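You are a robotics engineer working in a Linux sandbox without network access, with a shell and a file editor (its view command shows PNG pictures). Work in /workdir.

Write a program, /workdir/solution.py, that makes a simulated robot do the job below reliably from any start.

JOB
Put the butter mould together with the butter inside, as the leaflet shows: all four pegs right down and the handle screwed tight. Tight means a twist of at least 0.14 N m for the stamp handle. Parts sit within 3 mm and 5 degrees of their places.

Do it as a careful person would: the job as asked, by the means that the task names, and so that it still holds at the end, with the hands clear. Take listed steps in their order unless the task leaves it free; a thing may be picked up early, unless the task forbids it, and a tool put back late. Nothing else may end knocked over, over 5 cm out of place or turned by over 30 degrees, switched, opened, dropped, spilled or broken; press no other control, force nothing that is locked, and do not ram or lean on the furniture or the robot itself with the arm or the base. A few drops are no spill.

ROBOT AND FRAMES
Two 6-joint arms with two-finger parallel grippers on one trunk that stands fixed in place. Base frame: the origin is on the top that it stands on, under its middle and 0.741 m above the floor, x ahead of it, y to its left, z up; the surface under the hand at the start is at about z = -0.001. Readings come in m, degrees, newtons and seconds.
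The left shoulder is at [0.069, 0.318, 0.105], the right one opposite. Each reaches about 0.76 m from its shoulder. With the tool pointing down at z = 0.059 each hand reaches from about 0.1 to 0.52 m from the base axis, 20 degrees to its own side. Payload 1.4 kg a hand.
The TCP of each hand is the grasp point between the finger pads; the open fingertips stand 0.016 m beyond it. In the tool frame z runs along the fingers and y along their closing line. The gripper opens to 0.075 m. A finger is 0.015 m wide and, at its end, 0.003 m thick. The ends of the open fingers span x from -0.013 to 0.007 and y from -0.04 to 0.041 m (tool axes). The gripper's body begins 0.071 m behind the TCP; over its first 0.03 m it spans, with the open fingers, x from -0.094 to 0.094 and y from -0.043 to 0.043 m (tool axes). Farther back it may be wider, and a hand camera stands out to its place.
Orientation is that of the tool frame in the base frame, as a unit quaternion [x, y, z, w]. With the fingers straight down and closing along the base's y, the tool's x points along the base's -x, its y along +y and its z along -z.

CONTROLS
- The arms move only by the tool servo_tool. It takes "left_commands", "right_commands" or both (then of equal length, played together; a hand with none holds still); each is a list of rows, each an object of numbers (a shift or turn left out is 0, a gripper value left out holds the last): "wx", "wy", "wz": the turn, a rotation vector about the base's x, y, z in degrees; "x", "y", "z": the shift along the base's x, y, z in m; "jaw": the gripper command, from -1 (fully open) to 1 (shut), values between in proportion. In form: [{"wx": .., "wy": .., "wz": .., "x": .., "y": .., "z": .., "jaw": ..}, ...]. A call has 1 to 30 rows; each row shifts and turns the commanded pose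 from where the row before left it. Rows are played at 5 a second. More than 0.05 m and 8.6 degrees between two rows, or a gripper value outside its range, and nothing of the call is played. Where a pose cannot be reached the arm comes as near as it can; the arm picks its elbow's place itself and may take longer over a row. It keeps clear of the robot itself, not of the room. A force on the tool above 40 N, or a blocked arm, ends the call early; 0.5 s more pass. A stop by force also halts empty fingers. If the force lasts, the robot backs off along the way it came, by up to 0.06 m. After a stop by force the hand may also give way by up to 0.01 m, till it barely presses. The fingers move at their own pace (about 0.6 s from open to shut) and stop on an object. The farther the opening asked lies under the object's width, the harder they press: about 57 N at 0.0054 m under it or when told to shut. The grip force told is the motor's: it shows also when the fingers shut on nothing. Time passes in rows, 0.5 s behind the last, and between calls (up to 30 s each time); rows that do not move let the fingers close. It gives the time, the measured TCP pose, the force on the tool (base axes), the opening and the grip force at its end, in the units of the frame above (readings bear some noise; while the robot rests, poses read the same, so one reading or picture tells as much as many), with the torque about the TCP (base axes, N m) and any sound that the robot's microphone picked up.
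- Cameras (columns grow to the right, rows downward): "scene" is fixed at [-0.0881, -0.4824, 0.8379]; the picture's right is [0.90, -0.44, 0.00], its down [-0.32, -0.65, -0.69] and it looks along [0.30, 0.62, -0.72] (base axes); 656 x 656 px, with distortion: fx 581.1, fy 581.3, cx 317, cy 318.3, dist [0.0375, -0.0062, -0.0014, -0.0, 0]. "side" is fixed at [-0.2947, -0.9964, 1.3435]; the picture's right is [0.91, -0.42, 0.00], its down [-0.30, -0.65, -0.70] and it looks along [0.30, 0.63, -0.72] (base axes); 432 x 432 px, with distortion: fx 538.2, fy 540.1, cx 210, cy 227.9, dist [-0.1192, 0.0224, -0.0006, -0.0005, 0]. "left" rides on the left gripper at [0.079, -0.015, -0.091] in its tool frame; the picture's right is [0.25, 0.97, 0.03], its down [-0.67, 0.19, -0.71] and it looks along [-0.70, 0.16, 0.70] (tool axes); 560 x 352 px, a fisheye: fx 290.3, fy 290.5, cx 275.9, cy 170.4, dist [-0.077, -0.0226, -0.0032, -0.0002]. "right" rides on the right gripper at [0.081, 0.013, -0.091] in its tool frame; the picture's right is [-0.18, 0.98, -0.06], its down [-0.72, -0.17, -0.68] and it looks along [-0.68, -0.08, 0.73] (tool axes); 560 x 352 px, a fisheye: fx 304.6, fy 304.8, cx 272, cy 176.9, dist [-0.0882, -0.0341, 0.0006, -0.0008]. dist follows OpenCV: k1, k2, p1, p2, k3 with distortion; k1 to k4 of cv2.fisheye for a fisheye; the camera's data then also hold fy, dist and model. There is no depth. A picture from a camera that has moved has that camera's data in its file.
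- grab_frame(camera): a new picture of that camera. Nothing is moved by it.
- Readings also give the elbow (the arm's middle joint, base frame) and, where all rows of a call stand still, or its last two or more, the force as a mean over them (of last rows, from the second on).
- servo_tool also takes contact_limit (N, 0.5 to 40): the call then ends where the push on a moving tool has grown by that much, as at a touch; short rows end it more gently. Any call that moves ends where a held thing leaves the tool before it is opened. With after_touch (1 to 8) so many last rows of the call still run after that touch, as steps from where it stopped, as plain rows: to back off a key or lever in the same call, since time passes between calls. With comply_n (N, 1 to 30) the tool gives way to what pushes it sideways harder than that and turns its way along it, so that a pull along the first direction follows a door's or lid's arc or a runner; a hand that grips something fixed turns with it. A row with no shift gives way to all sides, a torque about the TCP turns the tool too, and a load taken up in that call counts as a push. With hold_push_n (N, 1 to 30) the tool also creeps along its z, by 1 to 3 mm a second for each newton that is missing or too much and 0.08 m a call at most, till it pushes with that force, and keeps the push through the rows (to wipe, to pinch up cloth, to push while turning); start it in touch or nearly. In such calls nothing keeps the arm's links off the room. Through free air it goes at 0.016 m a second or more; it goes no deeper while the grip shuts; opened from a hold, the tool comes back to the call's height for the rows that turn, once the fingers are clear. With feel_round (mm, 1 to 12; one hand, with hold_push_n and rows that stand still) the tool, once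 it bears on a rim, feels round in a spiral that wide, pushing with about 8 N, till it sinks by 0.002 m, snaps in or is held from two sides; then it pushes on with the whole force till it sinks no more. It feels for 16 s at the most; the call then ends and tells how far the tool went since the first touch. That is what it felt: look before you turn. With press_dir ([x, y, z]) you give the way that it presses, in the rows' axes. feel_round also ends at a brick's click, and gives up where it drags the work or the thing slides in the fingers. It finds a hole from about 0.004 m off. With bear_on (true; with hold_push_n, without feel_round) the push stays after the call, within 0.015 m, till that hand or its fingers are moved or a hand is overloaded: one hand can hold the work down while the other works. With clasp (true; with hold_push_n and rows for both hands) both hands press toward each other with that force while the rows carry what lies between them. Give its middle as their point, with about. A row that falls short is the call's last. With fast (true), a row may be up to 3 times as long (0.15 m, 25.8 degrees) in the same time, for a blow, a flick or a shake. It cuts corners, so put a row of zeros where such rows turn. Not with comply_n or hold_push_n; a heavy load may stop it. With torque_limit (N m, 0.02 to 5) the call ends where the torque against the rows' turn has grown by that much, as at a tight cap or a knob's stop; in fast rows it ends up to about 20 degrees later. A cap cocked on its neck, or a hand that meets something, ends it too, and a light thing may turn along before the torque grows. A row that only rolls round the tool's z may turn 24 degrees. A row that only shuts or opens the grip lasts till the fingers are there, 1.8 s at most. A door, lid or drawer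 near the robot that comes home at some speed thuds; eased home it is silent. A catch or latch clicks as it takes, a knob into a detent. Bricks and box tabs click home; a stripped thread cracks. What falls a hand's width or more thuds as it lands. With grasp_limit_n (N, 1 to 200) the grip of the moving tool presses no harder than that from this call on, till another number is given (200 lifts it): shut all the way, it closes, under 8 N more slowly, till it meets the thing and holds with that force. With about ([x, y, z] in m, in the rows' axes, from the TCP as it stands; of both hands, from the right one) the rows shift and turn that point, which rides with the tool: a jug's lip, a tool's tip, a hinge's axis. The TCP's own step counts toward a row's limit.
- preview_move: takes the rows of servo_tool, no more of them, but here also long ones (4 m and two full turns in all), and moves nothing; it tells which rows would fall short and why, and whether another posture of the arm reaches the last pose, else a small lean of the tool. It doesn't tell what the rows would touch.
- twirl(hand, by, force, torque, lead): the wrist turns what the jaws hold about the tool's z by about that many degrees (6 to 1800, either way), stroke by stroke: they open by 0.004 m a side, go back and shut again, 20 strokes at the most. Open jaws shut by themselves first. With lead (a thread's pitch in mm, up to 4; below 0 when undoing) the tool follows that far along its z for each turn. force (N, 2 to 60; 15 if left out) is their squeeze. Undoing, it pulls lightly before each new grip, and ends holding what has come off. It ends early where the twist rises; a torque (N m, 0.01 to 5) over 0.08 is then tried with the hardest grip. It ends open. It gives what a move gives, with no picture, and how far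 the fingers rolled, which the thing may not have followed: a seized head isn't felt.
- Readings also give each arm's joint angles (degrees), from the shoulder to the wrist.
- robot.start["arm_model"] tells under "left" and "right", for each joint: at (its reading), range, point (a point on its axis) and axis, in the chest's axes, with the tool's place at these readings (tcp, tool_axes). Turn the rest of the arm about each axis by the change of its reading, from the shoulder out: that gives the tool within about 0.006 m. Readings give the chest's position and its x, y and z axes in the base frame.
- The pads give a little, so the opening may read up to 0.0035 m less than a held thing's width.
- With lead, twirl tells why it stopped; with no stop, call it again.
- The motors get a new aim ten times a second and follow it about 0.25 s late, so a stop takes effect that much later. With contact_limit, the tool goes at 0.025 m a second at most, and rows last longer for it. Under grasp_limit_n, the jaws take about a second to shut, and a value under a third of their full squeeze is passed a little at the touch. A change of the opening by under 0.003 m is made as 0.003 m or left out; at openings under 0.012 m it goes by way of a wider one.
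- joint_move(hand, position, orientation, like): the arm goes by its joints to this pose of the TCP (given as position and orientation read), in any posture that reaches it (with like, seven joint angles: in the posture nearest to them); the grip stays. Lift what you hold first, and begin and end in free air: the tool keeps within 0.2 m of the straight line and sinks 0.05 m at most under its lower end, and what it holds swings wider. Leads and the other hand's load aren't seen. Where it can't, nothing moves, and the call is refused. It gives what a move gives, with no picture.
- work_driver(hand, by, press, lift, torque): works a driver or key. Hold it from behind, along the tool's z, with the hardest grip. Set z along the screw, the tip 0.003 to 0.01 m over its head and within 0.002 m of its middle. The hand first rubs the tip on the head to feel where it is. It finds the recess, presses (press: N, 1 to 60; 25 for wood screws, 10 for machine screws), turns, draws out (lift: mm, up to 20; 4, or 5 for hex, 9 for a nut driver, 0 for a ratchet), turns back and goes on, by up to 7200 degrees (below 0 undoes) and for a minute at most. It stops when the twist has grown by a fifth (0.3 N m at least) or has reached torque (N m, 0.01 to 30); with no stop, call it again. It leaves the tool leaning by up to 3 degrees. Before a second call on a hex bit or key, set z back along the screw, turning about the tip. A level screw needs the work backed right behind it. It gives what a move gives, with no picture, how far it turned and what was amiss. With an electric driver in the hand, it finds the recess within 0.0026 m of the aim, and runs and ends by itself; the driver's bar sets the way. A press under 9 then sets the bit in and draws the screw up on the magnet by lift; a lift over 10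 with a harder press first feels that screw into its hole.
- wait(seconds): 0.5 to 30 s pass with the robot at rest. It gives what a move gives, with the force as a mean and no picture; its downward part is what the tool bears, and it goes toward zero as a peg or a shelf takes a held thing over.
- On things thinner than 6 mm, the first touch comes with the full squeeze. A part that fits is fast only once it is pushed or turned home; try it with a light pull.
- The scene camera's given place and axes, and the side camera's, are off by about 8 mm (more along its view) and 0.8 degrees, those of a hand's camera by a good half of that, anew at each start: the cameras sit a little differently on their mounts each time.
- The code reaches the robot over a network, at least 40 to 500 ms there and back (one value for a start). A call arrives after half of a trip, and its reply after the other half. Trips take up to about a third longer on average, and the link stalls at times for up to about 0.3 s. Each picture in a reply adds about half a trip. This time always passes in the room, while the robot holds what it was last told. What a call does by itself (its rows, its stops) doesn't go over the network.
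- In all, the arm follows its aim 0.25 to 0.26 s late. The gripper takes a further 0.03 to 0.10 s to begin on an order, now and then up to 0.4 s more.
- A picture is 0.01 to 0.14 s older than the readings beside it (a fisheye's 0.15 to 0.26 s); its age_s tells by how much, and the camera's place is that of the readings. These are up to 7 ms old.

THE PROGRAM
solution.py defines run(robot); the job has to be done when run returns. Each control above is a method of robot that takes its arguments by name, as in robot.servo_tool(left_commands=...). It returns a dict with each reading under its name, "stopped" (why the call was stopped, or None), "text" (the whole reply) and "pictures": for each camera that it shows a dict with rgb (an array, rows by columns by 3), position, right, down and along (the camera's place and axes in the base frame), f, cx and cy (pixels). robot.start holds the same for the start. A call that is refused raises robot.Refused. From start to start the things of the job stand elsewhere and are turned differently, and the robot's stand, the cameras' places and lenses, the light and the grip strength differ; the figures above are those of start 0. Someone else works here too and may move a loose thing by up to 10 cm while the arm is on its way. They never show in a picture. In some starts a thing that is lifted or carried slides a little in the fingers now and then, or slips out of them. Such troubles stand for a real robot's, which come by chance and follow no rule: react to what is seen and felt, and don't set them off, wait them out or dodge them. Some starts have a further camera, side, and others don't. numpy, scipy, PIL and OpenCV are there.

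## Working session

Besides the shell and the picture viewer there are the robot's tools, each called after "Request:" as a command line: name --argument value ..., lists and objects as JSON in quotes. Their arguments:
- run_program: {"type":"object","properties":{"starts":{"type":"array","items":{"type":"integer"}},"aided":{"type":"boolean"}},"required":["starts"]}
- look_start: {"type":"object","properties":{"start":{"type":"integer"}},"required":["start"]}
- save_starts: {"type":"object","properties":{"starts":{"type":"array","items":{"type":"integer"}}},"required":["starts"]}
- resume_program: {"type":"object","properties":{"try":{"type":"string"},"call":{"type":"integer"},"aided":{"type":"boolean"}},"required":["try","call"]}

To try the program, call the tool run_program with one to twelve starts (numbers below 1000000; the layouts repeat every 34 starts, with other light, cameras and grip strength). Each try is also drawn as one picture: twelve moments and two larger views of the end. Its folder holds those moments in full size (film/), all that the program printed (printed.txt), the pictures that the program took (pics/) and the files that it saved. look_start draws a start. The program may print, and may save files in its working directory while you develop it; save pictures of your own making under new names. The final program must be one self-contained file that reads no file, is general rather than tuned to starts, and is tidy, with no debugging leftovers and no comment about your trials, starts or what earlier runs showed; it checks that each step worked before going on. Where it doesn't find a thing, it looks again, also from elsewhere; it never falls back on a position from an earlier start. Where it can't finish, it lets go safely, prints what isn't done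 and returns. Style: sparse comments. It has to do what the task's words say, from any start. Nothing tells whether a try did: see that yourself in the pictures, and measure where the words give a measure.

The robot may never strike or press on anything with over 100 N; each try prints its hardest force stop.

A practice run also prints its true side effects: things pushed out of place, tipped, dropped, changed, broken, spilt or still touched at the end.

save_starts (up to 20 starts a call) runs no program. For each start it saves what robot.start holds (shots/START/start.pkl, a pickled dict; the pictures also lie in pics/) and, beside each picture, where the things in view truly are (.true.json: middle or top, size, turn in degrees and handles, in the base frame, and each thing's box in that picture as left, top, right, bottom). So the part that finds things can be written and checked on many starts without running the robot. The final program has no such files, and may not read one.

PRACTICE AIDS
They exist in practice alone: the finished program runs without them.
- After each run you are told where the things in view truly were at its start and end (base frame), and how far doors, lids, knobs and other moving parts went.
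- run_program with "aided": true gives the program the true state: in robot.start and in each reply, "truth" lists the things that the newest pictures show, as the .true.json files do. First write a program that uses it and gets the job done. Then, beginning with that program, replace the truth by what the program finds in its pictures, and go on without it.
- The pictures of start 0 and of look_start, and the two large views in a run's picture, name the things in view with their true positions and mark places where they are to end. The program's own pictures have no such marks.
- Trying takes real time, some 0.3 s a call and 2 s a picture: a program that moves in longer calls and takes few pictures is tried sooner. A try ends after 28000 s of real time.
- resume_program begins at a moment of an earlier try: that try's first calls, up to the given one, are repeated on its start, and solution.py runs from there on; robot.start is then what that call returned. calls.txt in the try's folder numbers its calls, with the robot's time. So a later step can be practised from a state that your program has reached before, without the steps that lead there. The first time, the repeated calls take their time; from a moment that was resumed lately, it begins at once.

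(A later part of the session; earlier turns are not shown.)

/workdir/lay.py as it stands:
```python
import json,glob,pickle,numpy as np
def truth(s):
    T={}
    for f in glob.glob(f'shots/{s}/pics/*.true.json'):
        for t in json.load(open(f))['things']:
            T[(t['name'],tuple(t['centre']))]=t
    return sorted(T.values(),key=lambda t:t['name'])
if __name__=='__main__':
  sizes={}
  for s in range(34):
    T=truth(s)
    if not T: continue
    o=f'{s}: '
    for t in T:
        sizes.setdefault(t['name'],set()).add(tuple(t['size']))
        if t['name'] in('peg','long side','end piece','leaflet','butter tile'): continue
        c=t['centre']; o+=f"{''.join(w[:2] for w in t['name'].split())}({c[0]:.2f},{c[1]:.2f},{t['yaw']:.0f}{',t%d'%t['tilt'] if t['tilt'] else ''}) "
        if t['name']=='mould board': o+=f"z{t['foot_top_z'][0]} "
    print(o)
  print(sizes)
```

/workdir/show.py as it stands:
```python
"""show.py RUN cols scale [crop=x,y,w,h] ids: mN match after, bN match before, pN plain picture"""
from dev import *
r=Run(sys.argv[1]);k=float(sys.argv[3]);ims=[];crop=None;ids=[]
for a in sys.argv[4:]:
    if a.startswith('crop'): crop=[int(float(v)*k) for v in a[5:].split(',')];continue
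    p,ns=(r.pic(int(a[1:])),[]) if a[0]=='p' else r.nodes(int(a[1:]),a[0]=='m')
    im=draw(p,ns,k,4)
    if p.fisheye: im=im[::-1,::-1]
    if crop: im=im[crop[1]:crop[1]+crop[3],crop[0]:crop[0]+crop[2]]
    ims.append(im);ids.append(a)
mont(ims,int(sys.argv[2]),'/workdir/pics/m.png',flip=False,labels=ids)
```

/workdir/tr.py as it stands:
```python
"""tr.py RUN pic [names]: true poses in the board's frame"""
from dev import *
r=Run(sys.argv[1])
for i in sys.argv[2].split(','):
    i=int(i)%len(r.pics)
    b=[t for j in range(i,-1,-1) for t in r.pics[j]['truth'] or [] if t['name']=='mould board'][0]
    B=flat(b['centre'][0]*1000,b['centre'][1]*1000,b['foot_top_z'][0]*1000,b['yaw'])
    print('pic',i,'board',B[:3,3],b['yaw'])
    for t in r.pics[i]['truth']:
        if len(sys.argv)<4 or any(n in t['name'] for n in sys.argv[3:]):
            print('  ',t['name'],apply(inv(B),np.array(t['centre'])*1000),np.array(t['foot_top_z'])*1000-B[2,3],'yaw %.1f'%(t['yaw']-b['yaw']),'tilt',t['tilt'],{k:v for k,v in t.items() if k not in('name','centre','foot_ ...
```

View /workdir/pics/m.png

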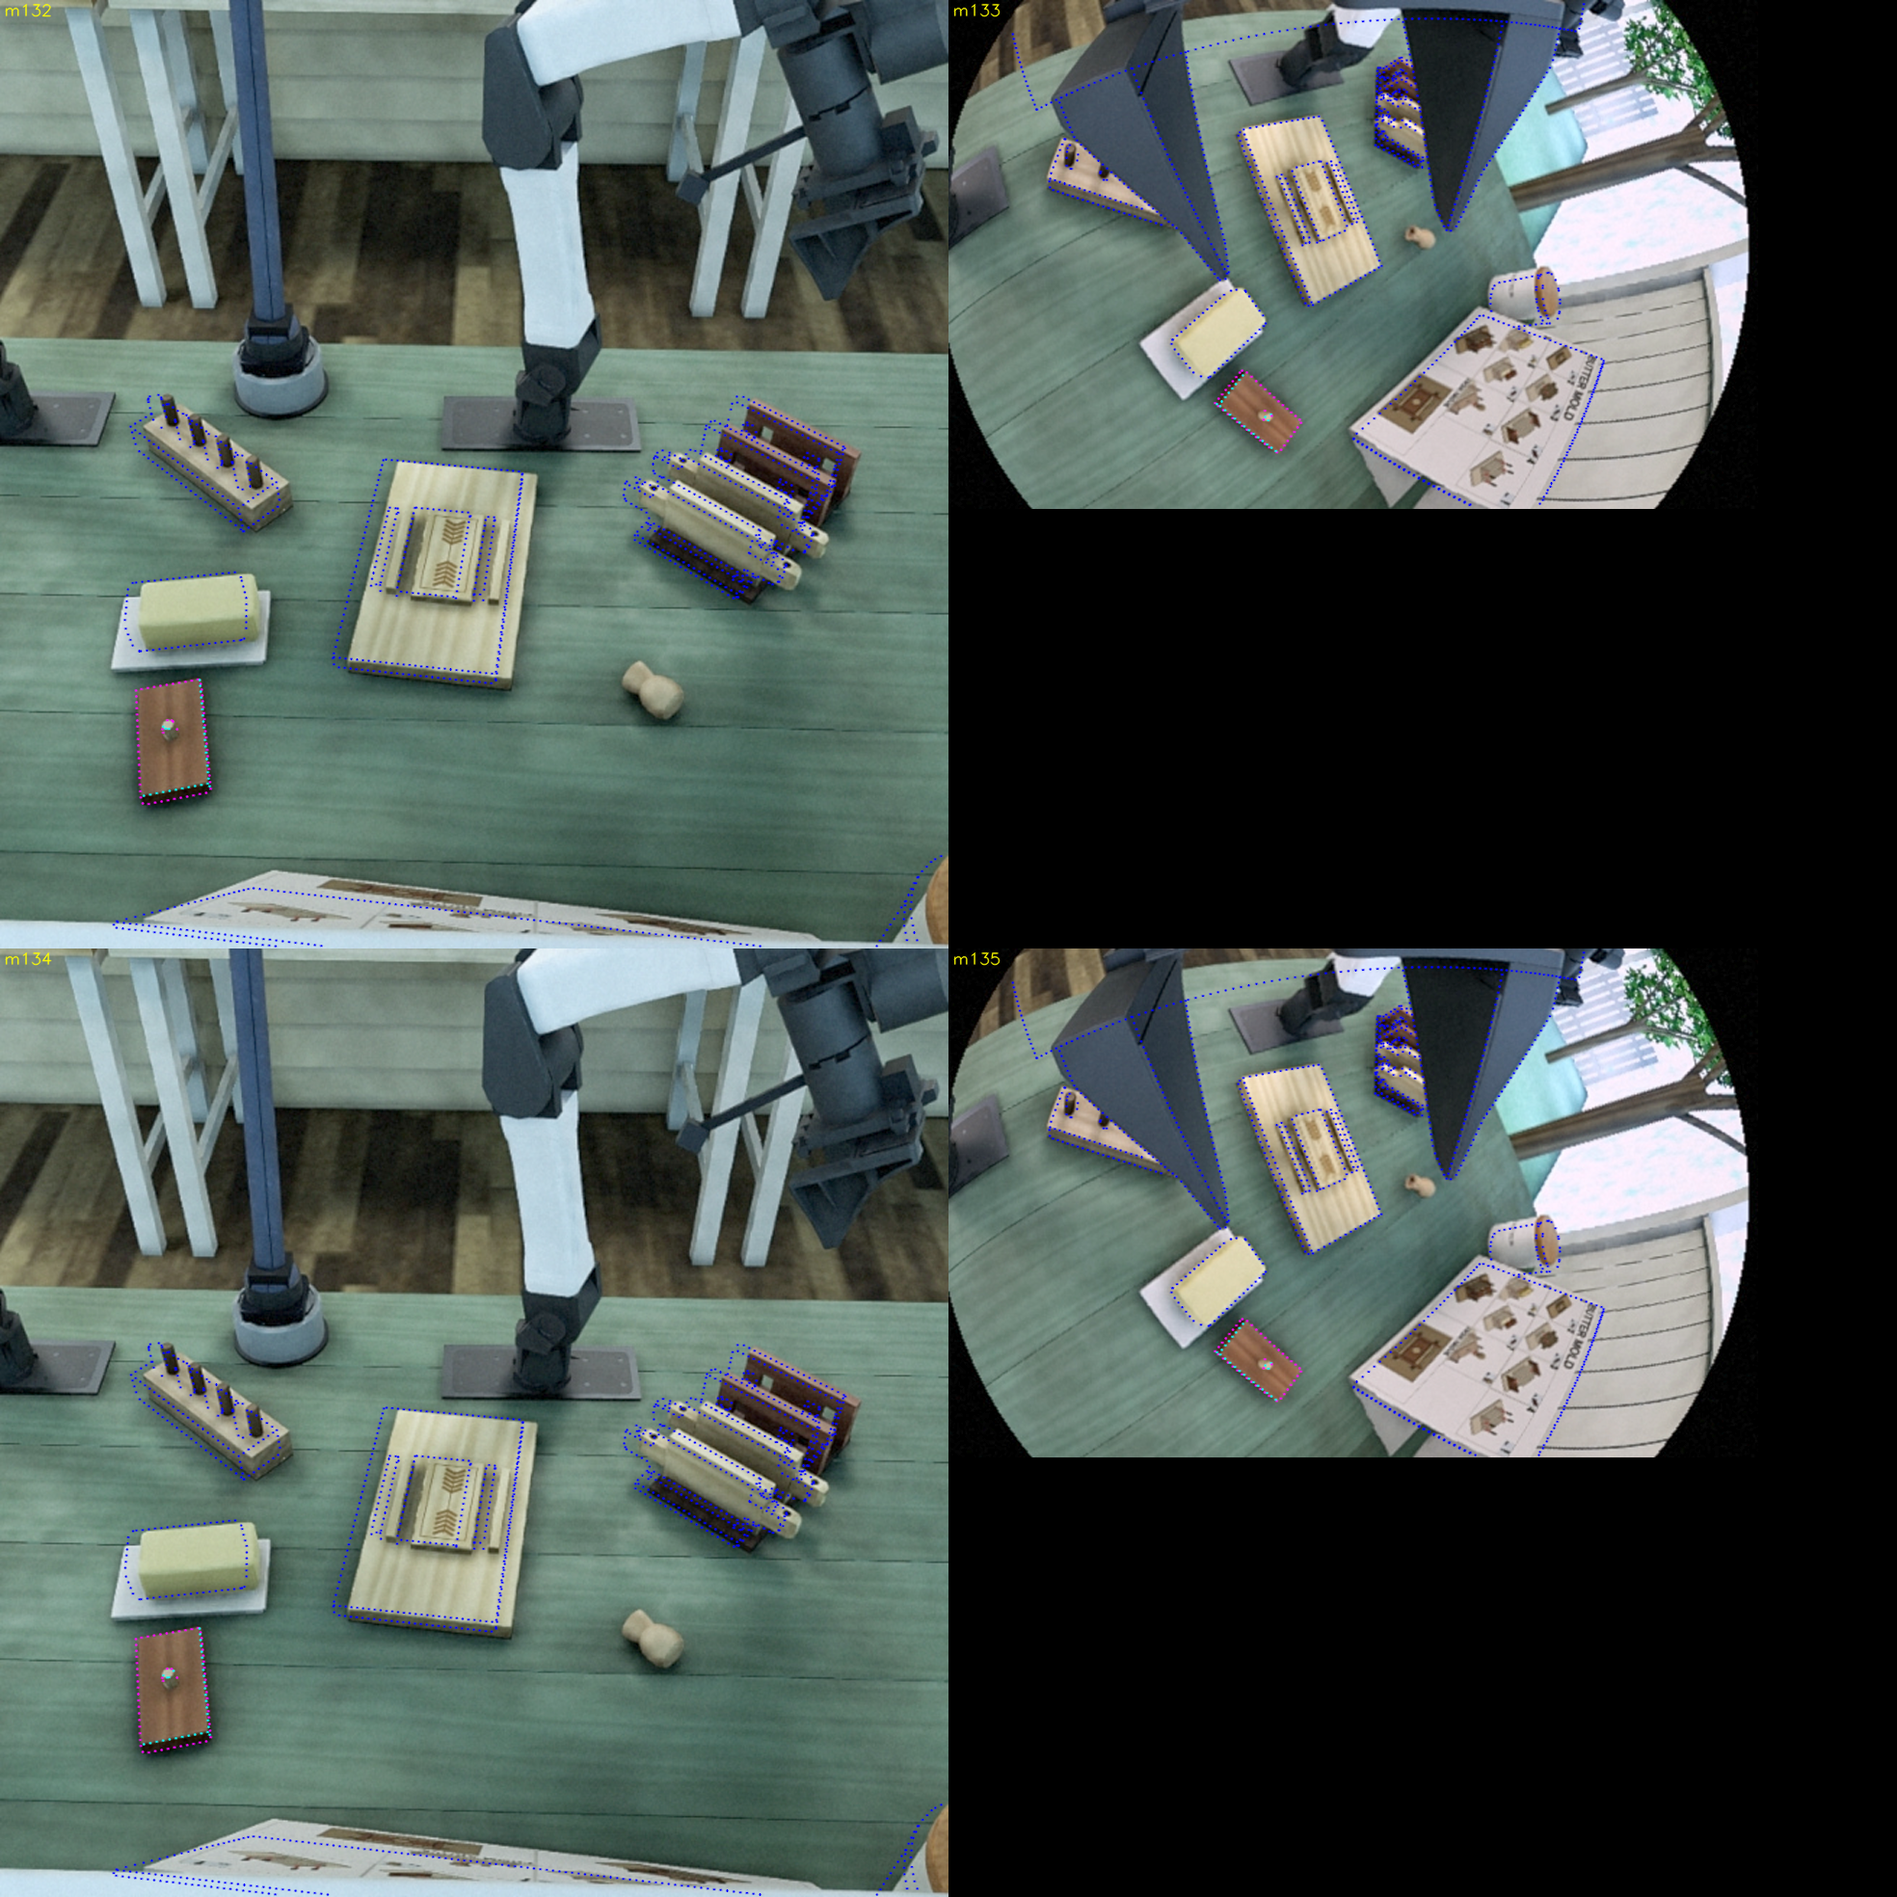

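```bash
cd /workdir && python3 show.py 014_start2 2 1.3 m332 m333 m335 p135
```

```text
(no output)
```

View /workdir/pics/m.png

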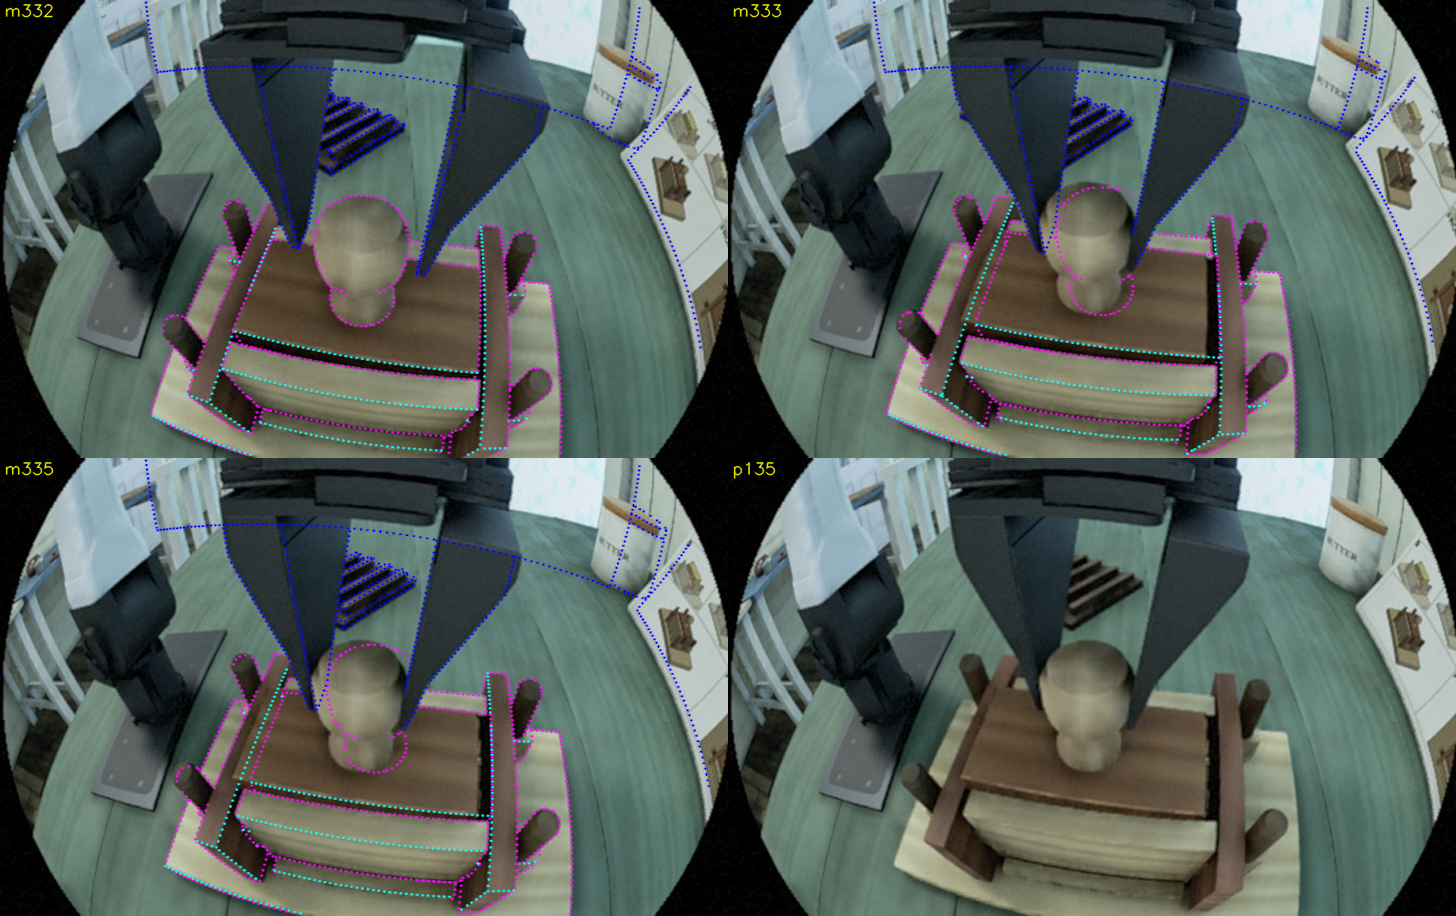

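```bash
cd /workdir && grep -vE "  push|look|tune" runs/014_start27/dev.txt | sed -n '/CHECKPOINT butter/,/CHECKPOINT screw/p' | cut -c1-150; grep -E "stroke|tighten|straighten" runs/014_start27/dev.txt | tail -12;  grep -cE "pecked" runs/014_start*/dev.txt; grep -E "SAYS|LOST" runs/014_start*/dev.txt | cut -c6-130
```

```text
[381 769s p98 m247] CHECKPOINT butter
[381 769s p98 m247] PLAN butter right tilt -0 cost 1.1 direct
[383 775s p99 m248] part 0.97/113 c0.97 err [-1.3  1.4 -1.7]
[385 780s p100 m249] part 0.97/127 c0.97 err [-1.6  1.4 -2. ]
[390 790s p100 m249] gripped 43.5 16.4 [-2.  -0.4 -0.7  0.1  0.   0.2]
[393 798s p100 m249] LOST butter
[395 800s p101 m255] find butter True 1.72 [ 511.1 -438.8   19. ] right err [-4.1  1.8  3. ]
[397 804s p102 m261] find butter True 1.45 [ 510.2 -439.    10.9] right err [-3.2  2.  11.1]
[397 804s p102 m261] CHECKPOINT butter
[397 804s p102 m261] PLAN butter right tilt 10 cost 1.4 direct
[399 807s p103 m262] part 0.70/119 c0.60 err [-3.   2.3  2.3]
[401 809s p104 m263] part 0.57/126 c0.63 err [-3.1  2.   2.3]
[407 821s p104 m263] gripped 43.5 7.3 [ 0.8  0.   2.4  0.   0.1 -0.5]
[410 826s p104 m263] LOST butter
[412 829s p105 m269] find butter True 1.47 [ 508.5 -436.6   22.4] right err [ 0.5 -0.4 -0.4]
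[414 833s p106 m275] find butter True 1.73 [ 512.9 -439.5   19.3] right err [-3.9  2.5  2.7]
[414 833s p106 m275] CHECKPOINT butter
[414 833s p106 m275] PLAN butter right tilt -0 cost 1.0 direct
[416 836s p107 m276] part 0.80/106 c0.69 err [-3.5  6.8  6.8]
[418 840s p108 m277] part 0.78/126 c0.69 err [-1.9  7.8  8.4]
[424 852s p108 m277] gripped 44.6 5.3 [ 0.4 -0.1  2.2 -0.2  0.3  0.1]
[427 857s p108 m277] LOST butter
[429 860s p109 m283] find butter True 1.68 [ 510.  -438.7   18.3] right err [-3.   1.7  3.7]
[431 863s p110 m289] find butter True 1.80 [ 512.3 -440.6   17.6] right err [-5.3  3.6  4.4]
[431 863s p110 m289] CHECKPOINT butter
[431 863s p110 m289] PLAN butter right tilt -0 cost 1.0 direct
[433 867s p111 m290] part 0.68/106 c0.68 err [-3.9  7.7  8.3]
[435 870s p112 m291] part 0.81/120 c0.69 err [-3.1  8.4  9.6]
[440 880s p112 m291] gripped 43.8 6.8 [-0.1 -0.1  1.7 -0.2 -0.1 -0.3]
[443 885s p112 m291] LOST butter
[445 888s p113 m297] find butter True 1.72 [ 509.3 -443.6   17.9] right err [-4.3  6.6  4.1]
[447 891s p114 m303] find butter False 1.35 [ 509.3 -443.6   17.9] None err [-4.3  6.6  4.1]
[449 894s p115 m309] find butter True 1.62 [ 507.2 -440.6   17.3] right err [-2.2  3.6  4.7]
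[451 897s p116 m315] find butter True 1.65 [ 508.4 -436.9   20.9] right err [-3.4 -0.1  1.1]
[451 897s p116 m315] CHECKPOINT butter
[451 897s p116 m315] PLAN butter right tilt -0 cost 1.0 direct
[453 900s p117 m316] part 0.61/110 c0.60 err [-3.9  0.7 -0.5]
[455 903s p118 m317] part 0.68/121 c0.61 err [-3.6  0.7 -0.2]
[460 913s p118 m317] gripped 44.5 4.1 [ 1.   0.8  1.1 -0.   0.5 -0.3]
[463 919s p118 m317] LOST butter
[465 922s p119 m323] find butter True 1.79 [ 508.3 -438.1   19.9] right err [-2.3  1.1  2.1]
[467 925s p120 m329] find butter True 1.76 [ 508.  -439.1   20.3] right err [-2.   2.1  1.7]
[467 925s p120 m329] CHECKPOINT butter
[467 925s p120 m329] PLAN butter right tilt -0 cost 1.0 direct
[469 928s p121 m330] part 0.72/105 c0.69 err [-4.3  6.7  6.7]
[471 931s p122 m331] part 0.72/120 c0.67 err [-2.6  6.8  6.6]
[479 946s p122 m331] gripped 44.5 3.7 [-0.2 -1.6  4.3  0.8 -0.5  0.2]
[482 952s p122 m331] LOST butter
[484 955s p123 m337] find butter True 1.77 [ 508.9 -437.2   22.1] right err [-2.9  0.2 -0.1]
[486 958s p124 m343] find butter True 1.72 [ 512.  -437.9   20.4] right err [-6.   0.9  1.6]
[486 958s p124 m343] CHECKPOINT butter
[486 958s p124 m343] PLAN butter right tilt -0 cost 1.0 direct
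[488 961s p125 m344] part 0.61/113 c0.60 err [-3.9  0.2 -0.3]
[490 964s p126 m345] part 0.70/121 c0.61 err [-3.3  0.2 -0.1]
[498 979s p126 m345] gripped 43.7 7.7 [-1.  -0.9 -1.4  0.3 -0.8 -0. ]
[501 985s p126 m345] LOST butter
[503 988s p127 m351] find butter True 1.55 [ 508.9 -436.5   22.7] right err [ 0.1  0.5 -0.7]
[505 990s p128 m357] find butter True 1.70 [ 511.6 -437.9   20.7] right err [-2.6  1.9  1.3]
[505 990s p128 m357] CHECKPOINT butter
[505 990s p128 m357] PLAN butter right tilt -0 cost 1.0 direct
[507 994s p129 m358] part 0.79/105 c0.85 err [-3.8  7.6  7. ]
[509 996s p130 m359] part 0.75/122 c0.68 err [-2.7  7.5  6.8]
[517 1010s p130 m359] gripped 43.5 7.2 [ 0.7  0.2  1.2  0.3 -0.6  0.1]
[520 1016s p130 m359] LOST butter
[522 1019s p131 m365] find butter True 1.73 [ 510.1 -437.7   19.4] right err [-3.1  0.7  2.6]
[524 1022s p132 m371] find butter True 1.70 [ 508.2 -439.5   20. ] right err [-1.2  2.5  2. ]
[524 1022s p132 m371] CHECKPOINT butter
[524 1022s p132 m371] PLAN butter right tilt -10 cost 1.9 direct
[527 1030s p133 m372] part 0.77/104 c0.87 err [ 1.5  0.6 13.6]
[529 1032s p134 m373] part 0.76/122 c0.94 err [ 2.2  0.6 12.3]
[533 1040s p134 m373] gripped 49.8 4.0 [ 0.5 -1.8  1.8  0.4  0.1  0.1]
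[534 1043s p134 m373] CHECKPOINT held
[536 1048s p135 m392] slide? 0.54 -> 0.82 [ 0.4 -1.8  2.8 -0.3 -0.8  0.8]
[540 1055s p136 m393] settled [-0.2  0.2 56.7  1.  -0.5 -0.3] true [ -2.6   4.3 114. ] t2 err [-2.1  4.5  5.3]
[541 1055s p137 m394] settled [-0.6  0.5 56.3  1.  -0.8 -0.5] true [ -1.2   3.9 108. ] t1 err [-0.3  3.8 -0.3]
[543 1057s p138 m395] pecked [ 0.3 -1.6 45.4  0.1 -0.3  0.3] [3.3, 4.1, -0.5] true [ 0.2  3.6 98. ] t1 err [-0.1  5.2  0.6]
[550 1068s p139 m396] RESULT butter True 0.80 [ 0.1 -0.5  2.   0.1 -0.3  0.2] true [-0.3  4.5 52. ] t0 err [-0.4  5.1 -2. ]
[550 1068s p139 m396] CHECKPOINT stamp
[550 1068s p139 m396] PLAN stamp right tilt -0 cost 1.0 direct
[552 1072s p140 m397] part 0.95/128 c0.80 err [-2.1 -0.   1.2]
[554 1074s p141 m398] part 0.92/136 c0.78 err [-1.7  0.1  0.8]
[558 1083s p141 m398] gripped 10.6 58.1 [ 0.6 -1.   1.1  0.5 -0.1  0.1]
[559 1085s p141 m398] CHECKPOINT held
[565 1096s p143 m400] settled [-0.8 -0.6 12.9 -0.7 -0.9  0.5] true [ -0.3  -1.4 106. ] t1 err [ 0.7 -0.9  2.9]
[568 1099s p144 m401] settled [-0.4 -0.4 12.7 -0.4 -0.8  0.5] true [ -0.9  -0.5 103. ] t1 err [-0.2 -0.3  0.2]
[570 1101s p145 m402] pecked [-0.6 -1.2  4.5 -0.7 -0.3 -0.1] [3.7, 1.8, 1.0] true [ 0.5 -0.9 94. ] t1 err [ 1.2  0.2 -0.7]
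[571 1103s p145 m402] pushed [-0.2  1.1  0.7  0.2  0.2 -0. ]
[576 1110s p146 m403] RESULT stamp True 0.92 [-0.9  0.5  1.3 -0.8 -0.6  0. ] true [ 0.9  0.5 90. ] t0 err [ 1.9 -0.2 -1.4]
[576 1110s p146 m403] CHECKPOINT handle
[576 1110s p146 m403] PLAN handle right tilt -35 cost 2.9 direct
[578 1116s p147 m404] part 0.83/65 c0.83 err [-2.6 -2.6 -1.6]
[580 1118s p148 m405] part 0.83/67 c0.78 err [-1.9 -2.8 -0.9]
[588 1132s p148 m405] gripped 31.8 57.6 [-0.3  0.2  1.3  0.5 -0.1  0.5]
[589 1134s p148 m405] CHECKPOINT held
[596 1147s p150 m407] settled [-0.1 -0.2  9.1 -0.4  1.5 -2.5] true [  1.4  -0.3 137. ] t1 err [ 0.1 -0.3  2.2]
[600 1152s p151 m408] settled [-0.  -0.3  7.9 -0.1  1.6 -3. ] true [  0.   0. 135.] t2 err [-1.6  0.2  1.5]
[602 1153s p152 m409] pecked [ 0.3  0.6  0.1 -0.2 -0.5 -3.2] [-0.3, -1.0, 0.2] true [  0.9   0.5 126. ] t0 err [-0.3 -0.   0.1]
[603 1156s p152 m409] pushed [ 0.1  1.1  0.4  0.1 -0.  -0.1]
[608 1163s p153 m410] RESULT handle True 0.92 [-0.1 -0.2  2.9  0.   0.4  0. ] true [  1.7   1.  126. ] t0 err [ 0.3  0.3 -2.6]
[608 1163s p153 m410] CHECKPOINT screw
[670 1357s p162 m419] stroke True 0.09 21.5 [-1.8 -0.2 74.2] err [-0.6 -1.9 -1.9]
[677 1382s p163 m420] stroke True 0.07 20.8 [ 0.2 -0.2 74.1] err [-0.1 -2.  -2.2]
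[685 1405s p164 m421] stroke True 0.08 19.7 [-0.5 -0.7 74.2] err [-0.7 -1.9 -2.1]
[693 1429s p165 m422] stroke False 0.27 18.7 [-0.2 -0.4 74.2] err [-0.5 -1.5 -1.1]
[700 1444s p166 m423] tighten 0.06
[701 1445s p166 m423] tighten 0.06
[702 1446s p166 m423] tighten 0.22
[703 1448s p166 m423] tighten 0.34
[704 1449s p166 m423] tighten 0.5
[706 1450s p167 m424] straighten [ 1.4 -1.6  0.   0.   0.  -1.5]
[711 1456s p168 m425] straighten [ 1.3 -1.2  0.   0.   0.   0. ]
[715 1461s p169 m426] straighten [ 0.7 -0.5  0.   0.   0.   0.1]
runs/014_start12/dev.txt:11
runs/014_start2/dev.txt:13
runs/014_start23/dev.txt:12
runs/014_start27/dev.txt:14
runs/014_start5/dev.txt:0
runs/014_start9/dev.txt:43
014_start2/dev.txt:[207 510s p57 m188] SAYS servo_tool ['stopped in row 12 (left hand): the held thing left the tool; the com
014_start2/dev.txt:[207 510s p57 m188] LOST end piece
014_start23/dev.txt:[540 1170s p125 m331] SAYS servo_tool ['stopped in row 30 (left hand): the torque grew by the amount aske
014_start27/dev.txt:[393 798s p100 m249] LOST butter
014_start27/dev.txt:[410 826s p104 m263] LOST butter
014_start27/dev.txt:[427 857s p108 m277] LOST butter
014_start27/dev.txt:[443 885s p112 m291] LOST butter
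014_start27/dev.txt:[463 919s p118 m317] LOST butter
014_start27/dev.txt:[482 952s p122 m331] LOST butter
014_start27/dev.txt:[501 985s p126 m345] LOST butter
014_start27/dev.txt:[520 1016s p130 m359] LOST butter
014_start5/dev.txt:[99 300s p39 m196] LOST long side
014_start9/dev.txt:[943 1538s p188 m335] LOST handle
```

```bash
cd /workdir && python3 - <<'EOF'
from lay import truth
import os
for s in sorted(int(x) for x in os.listdir('shots') if x.isdigit()):
    T=truth(s)
    if not T: continue
    print(s,[(t['name'][-5:],t['tilt'],[round(x*1000) for x in t['size']],round((t['foot_top_z'][1]-t['foot_top_z'][0])*1000)) for t in T if t['name'] in('butter block',) or t['tilt']>3 and t['name'] in('butter stamp','peg','long side','end piece')],end='; ')
EOF
python3 tr.py 014_start27 10,100,101,133,139 block; python3 show.py 014_start27 2 1.3 m248 m249 m373 m396
```

```text
0 [('block', 0, [104, 52, 44], 44)]; 1 [('block', 10, [104, 52, 44], 56)]; 2 [('block', 0, [104, 52, 44], 44)]; 3 [('block', 0, [104, 52, 44], 44)]; 4 [('block', 5, [104, 52, 44], 53)]; 5 [('block', 5, [104, 52, 44], 53)]; 7 [('block', 6, [104, 52, 44], 56)]; 8 [('block', 5, [104, 52, 44], 54)]; 9 [('block', 0, [104, 52, 44], 44), ('stamp', 7, [107, 56, 32], 45)]; 10 [('block', 0, [104, 52, 44], 44)]; 11 [('block', 0, [104, 52, 44], 44)]; 12 [('block', 0, [104, 52, 44], 44)]; 13 [('block', 0, [104, 52, 44], 44)]; 14 [('block', 5, [104, 52, 44], 53)]; 15 [('block', 0, [104, 52, 44], 44)]; 16 [('block', 0, [104, 52, 44], 44)]; 17 [('block', 0, [104, 52, 44], 44)]; 18 [('block', 0, [104, 52, 44], 44)]; 19 [('block', 0, [104, 52, 44], 44)]; 20 [('block', 0, [104, 52, 44], 44)]; 21 [('block', 0, [104, 52, 44], 44)]; 22 [('block', 0, [104, 52, 44], 44)]; 23 [('block', 0, [104, 52, 44], 44)]; 24 [('block', 0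, [104, 52, 44], 44)]; 25 [('block', 0, [104, 52, 44], 44)]; 26 [('block', 0, [104, 52, 44], 44)]; 27 [('block', 0, [104, 52, 44], 44)]; 28 [('block', 0, [104, 52, 44], 44)]; 29 [('block', 0, [104, 52, 44], 44)]; 30 [('block', 0, [104, 52, 44], 44)]; 31 [('block', 0, [104, 52, 44], 44)]; 32 [('block', 0, [104, 52, 44], 44)]; 33 [('block', 0, [104, 52, 44], 44)]; 34 [('block', 0, [104, 52, 44], 44)]; 35 [('block', 10, [104, 52, 44], 56)]; 36 [('block', 0, [104, 52, 44], 44)]; 37 [('block', 0, [104, 52, 44], 44)]; 38 [('block', 5, [104, 52, 44], 53)]; 39 [('block', 5, [104, 52, 44], 53)]; 46 [('block', 0, [104, 52, 44], 44)]; 48 [('block', 5, [104, 52, 44], 53)]; 63 [('block', 0, [104, 52, 44], 44)]; 67 [('block', 0, [104, 52, 44], 44)]; 68 [('block', 0, [104, 52, 44], 44)]; 69 [('block', 10, [104, 52, 44], 56)]; 73 [('block', 5, [104, 52, 44], 53)]; 101 [('block', 0, [104, 52, 44], 44)]; 107 [('block', 5, [104, 52, 44], 53)]; 135 [('block', 0, [104, 52, 44], 44)]; 141 [('block', 5, [104, 52, 44], 53)]; pic 10 board [ 283. -109.   -9.] -121.0
   butter block [166.3  360.08  22.  ] [ 0. 44.] yaw 221.0 tilt 0 {}
pic 100 board [ 283. -109.   -9.] -121.0
   butter block [166.3  360.08  22.  ] [ 0. 44.] yaw 221.0 tilt 0 {}
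pic 101 board [ 283. -109.   -9.] -121.0
   butter block [165.78 360.94  22.  ] [ 0. 44.] yaw 222.0 tilt 0 {}
pic 133 board [ 283. -109.   -9.] -121.0
   butter block [165.78 360.94  22.  ] [ 0. 44.] yaw 223.0 tilt 0 {}
pic 139 board [ 283. -109.   -9.] -121.0
   butter block [-0.35  4.46 52.  ] [30. 74.] yaw 181.0 tilt 0 {}
```

View /workdir/pics/m.png

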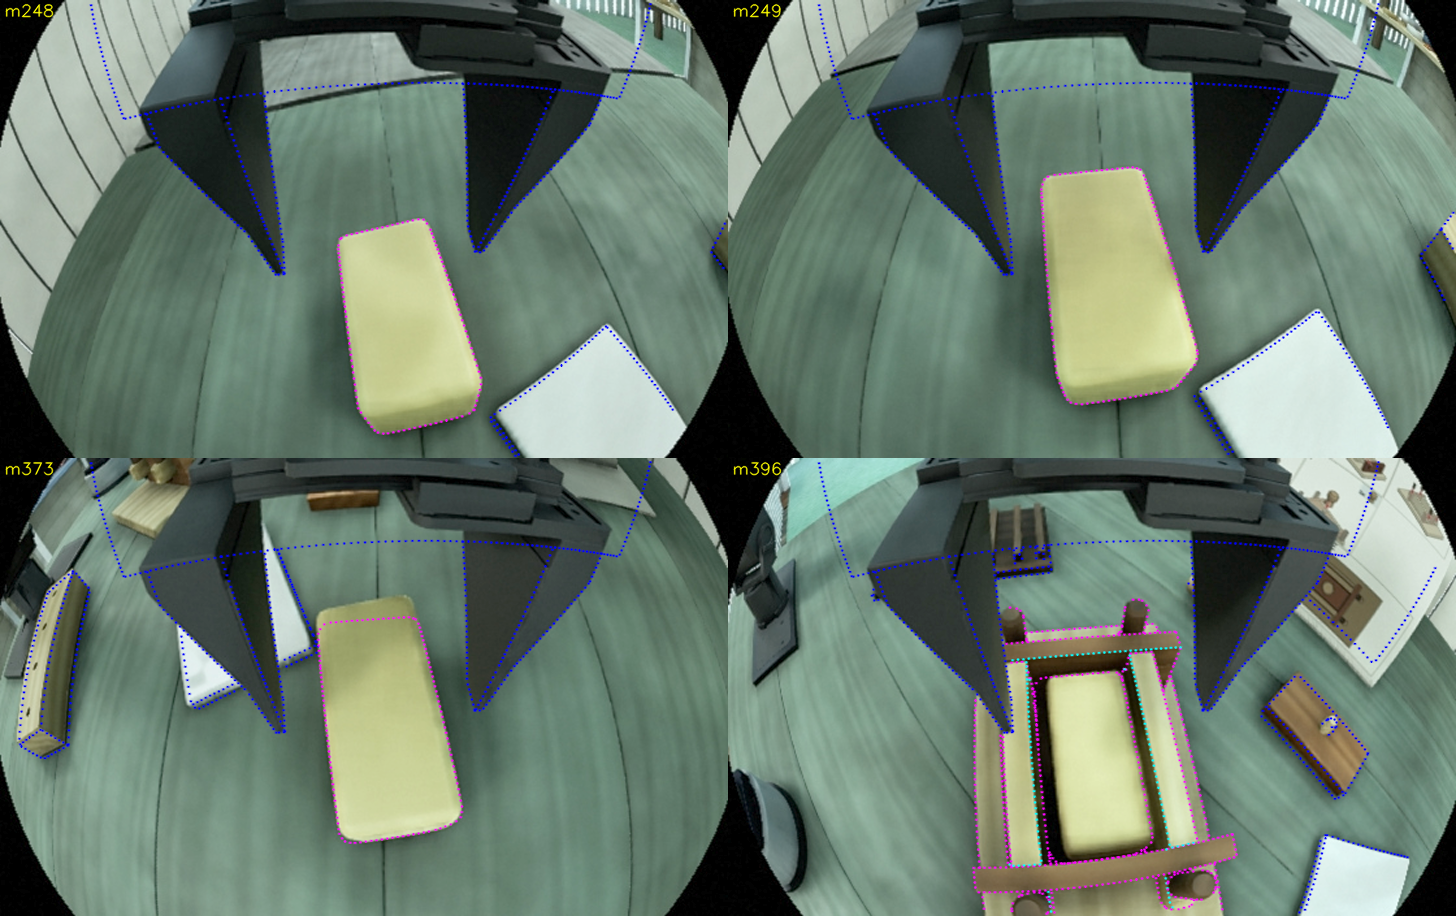

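```bash
cd /workdir && grep -h -E "gripped (4|5)" runs/01[0-3]*/dev.txt runs/014_start{2,9,12,23}/dev.txt | cut -c1-60; for s in 2 9 12 23 27; do grep -h gripped runs/014_start$s/dev.txt | awk '{printf "%s ", $6}'; echo; done; grep -vE "  push|tune" runs/014_start5/dev.txt | sed -n '7,8p;19,30p' | cut -c1-170;  grep -vE "  push|look|tune" runs/014_start9/dev.txt | grep -E "PLAN|RESULT|pecked" | awk '{print $5}' | uniq -c | awk '{printf "%s %s, ", $1, $2}'
```

```text
[621 1082s p130 m247] gripped 49.6 6.0 [ 0.9  0.2 -0.3 -0.1 
[393 837s p99 m299] gripped 49.8 6.4 [-1.7  0.4 -0.5 -1.5 -0
[428 835s p98 m229] gripped 49.3 5.5 [ 0.4 -0.2  1.3  0.   0
[353 730s p90 m217] gripped 49.5 5.9 [-0.3 -0.4 -0.2  0.4  0
[361 753s p90 m297] gripped 49.6 5.8 [-0.3  0.2 -1.9  0.   0
13.4 13.4 11.5 11.5 11.5 12.6 12.6 12.6 12.6 49.8 10.4 31.9 
13.3 13.3 11.3 11.3 12.4 12.4 12.4 12.4 49.3 10.3 31.9 
13.5 13.5 11.5 11.5 12.5 12.5 12.5 12.5 49.5 10.3 32.0 
13.4 13.4 11.5 11.5 12.6 12.6 12.6 12.6 49.6 10.4 31.9 
13.3 13.3 11.4 11.4 12.5 12.5 12.6 12.5 43.5 43.5 44.6 43.8 44.5 44.5 43.7 43.5 49.8 10.6 31.8 
[58 175s p19 m75] find rack True 1.47 [365.2  41.7  11.3] None err [-9.2  8.3 -0.3]
[60 192s p20 m78] find rack False 1.35 [365.2  41.7  11.3] None err [-9.2  8.3 -0.3]
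[76 232s p28 m114] find peg holder False 1.25 [ 143.9 -530.5   18.3] None err [-3.9 14.5 -0.3]
[78 236s p29 m117] find peg holder False 1.25 [ 143.9 -530.5   18.3] None err [-3.9 14.5 -0.3]
[78 236s p29 m117] find peg holder False 1.25 [ 143.9 -530.5   18.3] None err [-3.9 14.5 -0.3]
[80 240s p30 m120] find peg holder False 1.25 [ 143.9 -530.5   18.3] None err [-3.9 14.5 -0.3]
[80 240s p30 m120] find peg holder False 1.25 [ 143.9 -530.5   18.3] None err [-3.9 14.5 -0.3]
[82 245s p31 m123] find peg holder False 1.25 [ 143.9 -530.5   18.3] None err [-3.9 14.5 -0.3]
[84 248s p32 m126] find peg holder False 1.25 [ 143.9 -530.5   18.3] None err [-3.9 14.5 -0.3]
[87 260s p33 m129] find peg holder True 1.44 [ 143.3 -516.1   18.3] left err [-3.3  0.1 -0.3]
[89 264s p34 m132] find peg holder True 1.52 [ 142.  -518.4   18.3] left err [-2.   2.4 -0.3]
[89 264s p34 m144] find tile True 1.93 [ 356.6 -525.     4.5] right err [-1.6  5.  -0.5]
[91 271s p35 m147] find tile True 1.50 [ 358.3 -516.6    4.5] left err [-3.3 -3.4 -0.5]
[91 271s p35 m159] find butter True 1.86 [ 447.3 -511.2   22.6] None err [-5.3 12.2  3.4]
1 PLAN, 1 pecked, 1 RESULT, 1 PLAN, 1 pecked, 1 RESULT, 1 PLAN, 3 pecked, 1 RESULT, 1 PLAN, 1 pecked, 1 RESULT, 1 PLAN, 1 pecked, 1 RESULT, 1 PLAN, 2 pecked, 1 RESULT, 1 PLAN, 1 pecked, 1 RESULT, 1 PLAN, 2 pecked, 1 RESULT, 1 PLAN, 1 pecked, 1 RESULT, 1 PLAN, 1 pecked, 1 RESULT, 1 PLAN, 29 pecked, 3 RESULT, 
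```

```bash
cd /workdir && grep -vE "  push|tune" runs/014_start9/dev.txt | sed -n '/CHECKPOINT handle/,$p' | head -40 | cut -c1-190
```

```text
[487 927s p111 m242] CHECKPOINT handle
[487 927s p111 m242] PLAN handle left tilt -45 cost 3.1 direct
[490 938s p112 m243] look 0.84 slack [-0.1 -0.  -0.   0.  -0.  -0. ] | handle 0.84/69 c0.75 [-0.2  0.  -0.7 -0.1 -0.2  0.3]
[490 938s p112 m243] part 0.84/69 c0.75 err [ 1.4  1.  -1.5]
[492 940s p113 m244] look 0.79 slack [ 0.1 -1.   0.4  0.   0.  -0.1] | handle 0.79/69 c0.71 [ 0.4  0.9 -0.2 -0.1 -0.2 -0.1]
[492 940s p113 m244] part 0.79/69 c0.71 err [ 1.8  2.  -1.2]
[496 948s p113 m244] gripped 31.9 57.9 [ 0.2  0.5  0.1 -0.9 -0.1 -0.1]
[497 950s p113 m244] CHECKPOINT held
[499 957s p114 m245] look 0.92 slack [ 0.  -0.2 -0.   0.1  0.1  0.1] | board 0.94/115 c0.82 [-1.7 -2.6 -0.  -0.   0.  -0.4] | handle 0.63/48 c0.57 [-1.6  1.   0.9 -0.2 -0.3 -0. ]
[501 959s p115 m246] look 0.91 slack [-0.4  1.1  0.4  0.2 -0.3  0.2] | board 0.90/146 c0.78 [ 0.6  0.9 -0.  -0.  -0.  -0.1] | handle 0.75/49 c0.54 [-0.4  0.2  0.2  0.3  0.6 -0. ]
[502 961s p115 m246] settled [ 0.8 -0.3  7.   0.2  0.8 -4. ] true [ -0.1  -2.  136. ] t1 err [-0.4 -2.1  3.3]
[503 961s p116 m247] look 0.90 slack [-0.2  0.2  0.  -0.3  0.1 -0.3] | board 0.95/145 c0.84 [ 0.2  0.1  0.   0.  -0.   0. ] | handle 0.72/49 c0.49 [ 0.  -0.  -0.  -0.1 -0.1 -0. ]
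[504 962s p116 m247] settled [-0.1 -0.4  8.7 -0.9  1.4 -5. ] true [ -0.   0. 129.] t0 err [-0.  -0.4 -5.5]
[506 964s p117 m248] look 0.90 slack [-0.3  0.4  0.5  0.3 -0.2  0.2] | board 0.93/163 c0.75 [ 0.2  0.4 -0.  -0.   0.   0.1] | handle 0.74/49 c0.49 [ 0.  -0.1  0.1 -0.1 -0.1  0. ]
[506 964s p117 m248] pecked [-0.8 -1.2  4.3  1.4  1.  -6.6] [-5.2, 0.3, 1.0] true [ -0.   0. 126.] t1 err [ 1.3  1.4 -4. ]
[510 972s p117 m248] settled [ 0.8  0.8  6.7  0.1  0.2 -2. ] true [ -0.   0. 126.] t1 err [ 0.  -1.2 -6.5]
[511 972s p118 m249] look 0.85 slack [ 0.9  0.  -0.8  0.1  0.1 -0. ] | board 0.90/136 c0.82 [0.  0.  0.  0.  0.  0.1] | handle 0.74/49 c0.50 [-0.1  0.  -0.1  0.1  0.1  0. ]
[519 984s p118 m249] settled [ 0.6  0.9  7.2 -0.3  1.6 -4.6] true [  1.2   2.9 128. ] t1 err [-0.7  0.5 -5. ]
[521 985s p119 m250] look 0.85 slack [-0.5  0.5  0.7  0.3 -0.2  0.4] | board 0.78/152 c0.72 [ 0.2  0.5 -0.  -0.   0.  -0.1] | handle 0.74/49 c0.51 [ 0.2 -0.1  0.1 -0.1 -0.3 -0. ]
[521 985s p119 m250] pecked [-0.5 -1.3  3.9  1.7  0.8 -3.5] [-4.1, 0.6, 1.5] true [  2.2   2.9 126. ] t1 err [ 1.6  2.8 -3.6]
[525 992s p119 m250] settled [ 1.4 -1.8  6.5 -0.6 -0.1 -2.4] true [  2.2   2.9 126. ] t1 err [ 0.1  2.3 -6.2]
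[526 992s p120 m251] look 0.88 slack [-0.1 -0.5 -0.6 -0.2  0.4 -0.3] | board 0.91/135 c0.88 [ 0.2 -0.7  0.   0.   0.   0. ] | handle 0.74/49 c0.55 [-0.2  0.2 -0.   0.2  0.4 -0. ]
[534 1004s p120 m251] settled [ 1.1 -1.5  8.1 -0.2  0.  -2.7] true [  3.2   2.8 128. ] t1 err [-0.2  2.6 -5.9]
[536 1005s p121 m252] look 0.87 slack [-1.   0.2  0.7 -0.   0.  -0.1] | board 0.93/143 c0.81 [ 0.3  0.1 -0.   0.   0.   0.1] | handle 0.72/49 c0.51 [ 0.2 -0.2 -0.1 -0.2 -0.4  0. ]
[536 1005s p121 m252] pecked [-0.9 -1.1  4.9  1.1 -0.2 -3.5] [-4.1, 0.3, -0.1] true [  3.   -0.2 126. ] t1 err [ 2.4  1.5 -4.6]
[540 1012s p121 m252] settled [-0.4 -0.7  6.4 -0.4  0.8 -2.4] true [  3.   -0.2 126. ] t1 err [ 1.5  0.4 -6.1]
[541 1012s p122 m253] look 0.89 slack [ 0.5 -0.4 -0.6 -0.   0.2 -0.1] | board 0.95/134 c0.87 [-0.1 -0.4  0.   0.   0.   0. ] | handle 0.77/49 c0.51 [-0.1  0.1  0.   0.1  0.1 -0. ]
[549 1023s p122 m253] settled [-0.6 -0.8  7.4  0.2  2.5 -3.8] true [  4.1   0.7 127. ] t0 err [ 1.8  1.  -6.1]
[551 1024s p123 m254] look 0.91 slack [-0.5 -0.2  0.7 -0.  -0.3  0. ] | board 0.92/127 c0.89 [-0.3 -0.1 -0.  -0.  -0.  -0.1] | handle 0.70/49 c0.50 [-0.  -0.2 -0.3  0.1 -0.2  0. ]
[551 1024s p123 m254] pecked [-1.4 -0.7  4.2  2.6  2.4 -3.3] [-4.1, 1.2, 3.2] true [  3.   -0.2 126. ] t2 err [ 1.9  1.4 -3.8]
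[553 1029s p123 m254] settled [ 1.4  0.7  7.9 -1.2 -0.2 -2.4] true [  3.   -0.2 126. ] t2 err [ 0.3 -1.7 -7.6]
[554 1029s p124 m255] look 0.88 slack [ 0.1  0.4 -1.1  0.   0.3 -0.1] | board 0.92/126 c0.94 [0.8 0.  0.  0.  0.  0.1] | handle 0.75/49 c0.52 [-0.1  0.1  0.4 -0.   0.3 -0. ]
[562 1041s p124 m255] settled [ 1.3  0.   8.8 -2.5 -0.9 -2.8] true [  4.2   2.7 129. ] t3 err [ 0.2  1.  -5.4]
[564 1042s p125 m256] look 0.86 slack [-0.   0.2 -0.   0.   0.   0. ] | board 0.95/136 c0.88 [ 0.1  0.2  0.  -0.   0.   0. ] | handle 0.77/49 c0.53 [-0.  0. -0.  0. -0.  0.]
[564 1042s p125 m256] pecked [-2.4  0.1  5.4 -0.3 -0.5 -3.4] [-3.1, 0.3, 0.4] true [  4.1   1.7 128. ] t2 err [ 3.2  1.1 -3.2]
[566 1045s p125 m256] settled [ 0.6  2.5  7.9  1.4  1.3 -2.6] true [  4.1   1.7 128. ] t2 err [-0.6 -0.7 -5.7]
[567 1045s p126 m257] look 0.89 slack [-0.   1.1  0.2  0.5 -0.   0.5] | board 0.91/149 c0.79 [ 0.4  1.   0.  -0.   0.   0.1] | handle 0.72/50 c0.53 [-0.2  0.1  0.2  0.1  0.3 -0. ]
[575 1057s p126 m257] settled [-0.2  2.1  9.5  0.6  1.7 -1.8] true [  7.3   3.5 130. ] t1 err [ 2.5  0.7 -5.2]
[577 1058s p127 m258] look 0.85 slack [-0.4  0.7  0.1  0.2  0.   0.2] | board 0.80/153 c0.74 [ 0.5  0.5  0.  -0.   0.  -0. ] | handle 0.76/50 c0.50 [ 0. -0.  0. -0. -0.  0.]
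[577 1058s p127 m258] pecked [-1.9 -0.7  4.3  2.2  1.2 -2.2] [-2.9, -0.2, 2.1] true [  6.2   2.6 126. ] t1 err [ 4.4  3.1 -4. ]
```

```bash
cd /workdir && python3 show.py 014_start9 3 2.6 crop=170,90,220,200 m244 b245 m245 m247 m248 p248; cp pics/m.png pics/m1.png;  grep -vE "  push|tune" runs/014_start5/dev.txt | sed -n '9,18p;34,42p' | cut -c1-170; grep tune runs/014_start5/dev.txt | cut -c1-150; python3 show.py 014_start5 3 1.1 m78 m196 p22 p24 p25 p26
```

```text
[62 197s p21 m81] find rack False 1.25 [365.2  41.7  11.3] None err [-9.2  8.3 -0.3]
[62 197s p21 m81] find rack False 1.25 [365.2  41.7  11.3] None err [-9.2  8.3 -0.3]
[64 201s p22 m84] find rack False 1.25 [365.2  41.7  11.3] None err [-9.2  8.3 -0.3]
[66 204s p23 m87] find rack True 1.30 [356.7  51.6  11.3] left err [-0.7 -1.6 -0.3]
[68 208s p24 m90] find rack True 1.38 [358.1  52.   11.3] left err [-2.1 -2.  -0.3]
[68 208s p24 m102] find peg holder True 1.72 [ 143.9 -530.5   18.3] None err [-3.9 14.5 -0.3]
[70 220s p25 m105] find peg holder False 1.35 [ 143.9 -530.5   18.3] None err [-3.9 14.5 -0.3]
[72 224s p26 m108] find peg holder False 1.25 [ 143.9 -530.5   18.3] None err [-3.9 14.5 -0.3]
[72 224s p26 m108] find peg holder False 1.25 [ 143.9 -530.5   18.3] None err [-3.9 14.5 -0.3]
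[74 228s p27 m111] find peg holder False 1.25 [ 143.9 -530.5   18.3] None err [-3.9 14.5 -0.3]
[95 286s p37 m189] find handle True 1.82 [ 471.5 -165.3   15.8] None err [-3.5 11.3  0.2]
[97 296s p38 m195] find handle True 1.77 [ 469.  -153.9   15.3] left err [-1.  -0.1  0.7]
[97 296s p38 m195] CHECKPOINT long side
[97 296s p38 m195] PLAN long side left tilt 30 cost 4.6 direct
[99 300s p39 m196] look 0.69 slack [-0.1 -0.2  0.   0.4  0.4 -0.2] | rack 0.57/156 c0.74 [ 1.9 -2.8 -0.  -0.   0.  -0. ]
[99 300s p39 m196] part 0.17/80 c0.00 err [-23.9 -12.7  -0. ]
[99 300s p39 m196] LOST long side
[101 304s p40 m208] find long side False 1.25 [381.9  54.7  42. ] None err [-23.9 -12.7  -0. ]
[103 308s p41 m220] find long side True 1.41 [358.4  41.4  36.9] left err [-0.4  0.6  5.1]
[39 111s p11 m39] tune right 1 sup 0.97 misfit 0.1 [ 222.4 -235.9   -0. ] [ 0.1  0.1 -0.  -0.1  1.6  0.5]
[42 124s p12 m40] tune left 1 sup 0.82 misfit 0.1 [ 223.3 -232.8   -0. ] [-0.   0.6  0.4  2.5  0.8 -0.9]
[44 130s p13 m41] tune left 2 sup 0.85 misfit 0.4 [ 224.  -233.1   -0. ] [-0.   0.6  0.3  2.7  0.8 -0.6]
[46 135s p14 m42] tune left 3 sup 0.81 misfit 0.6 [ 223.8 -231.5   -0. ] [ 0.1  0.3  0.4  2.8  0.3 -1. ]
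[48 139s p15 m43] tune left 4 sup 0.80 misfit 1.0 [ 224.7 -232.2   -0. ] [ 0.   0.4  0.3  2.8  0.8 -0.6]
[52 156s p16 m44] tune left 5 sup 0.80 misfit 1.2 [ 221.  -233.1   -0. ] [ 0.1  0.6  0.1  2.7  0.5 -0.6]
[54 160s p17 m45] tune left 6 sup 0.84 misfit 1.6 [ 221.9 -230.7   -0. ] [-0.1  0.6  0.3  2.6  0.4 -0.7]
[56 168s p18 m46] tune left 7 sup 0.86 misfit 1.6 [ 222.5 -230.7   -0. ] [-0.   0.7  0.1  2.9  0.3 -0.8]
[58 175s p19 m47] tune left 8 sup 0.73 misfit 1.8 [ 221.3 -230.6   -0. ] [-0.   0.7 -0.   3.   0.3 -0.8]Traceback (most recent call last):
  File "/workdir/show.py", line 6, in <module>
    p,ns=(r.pic(int(a[1:])),[]) if a[0]=='p' else r.nodes(int(a[1:]),a[0]=='m')
          ~~~~~^^^^^^^^^^^^
  File "/workdir/dev.py", line 128, in pic
    d=s.pics[i];return Picture(dict(d,rgb=cv2.imdecode(d['rgb'],1)))
      ~~~~~~^^^
IndexError: list index out of range
```

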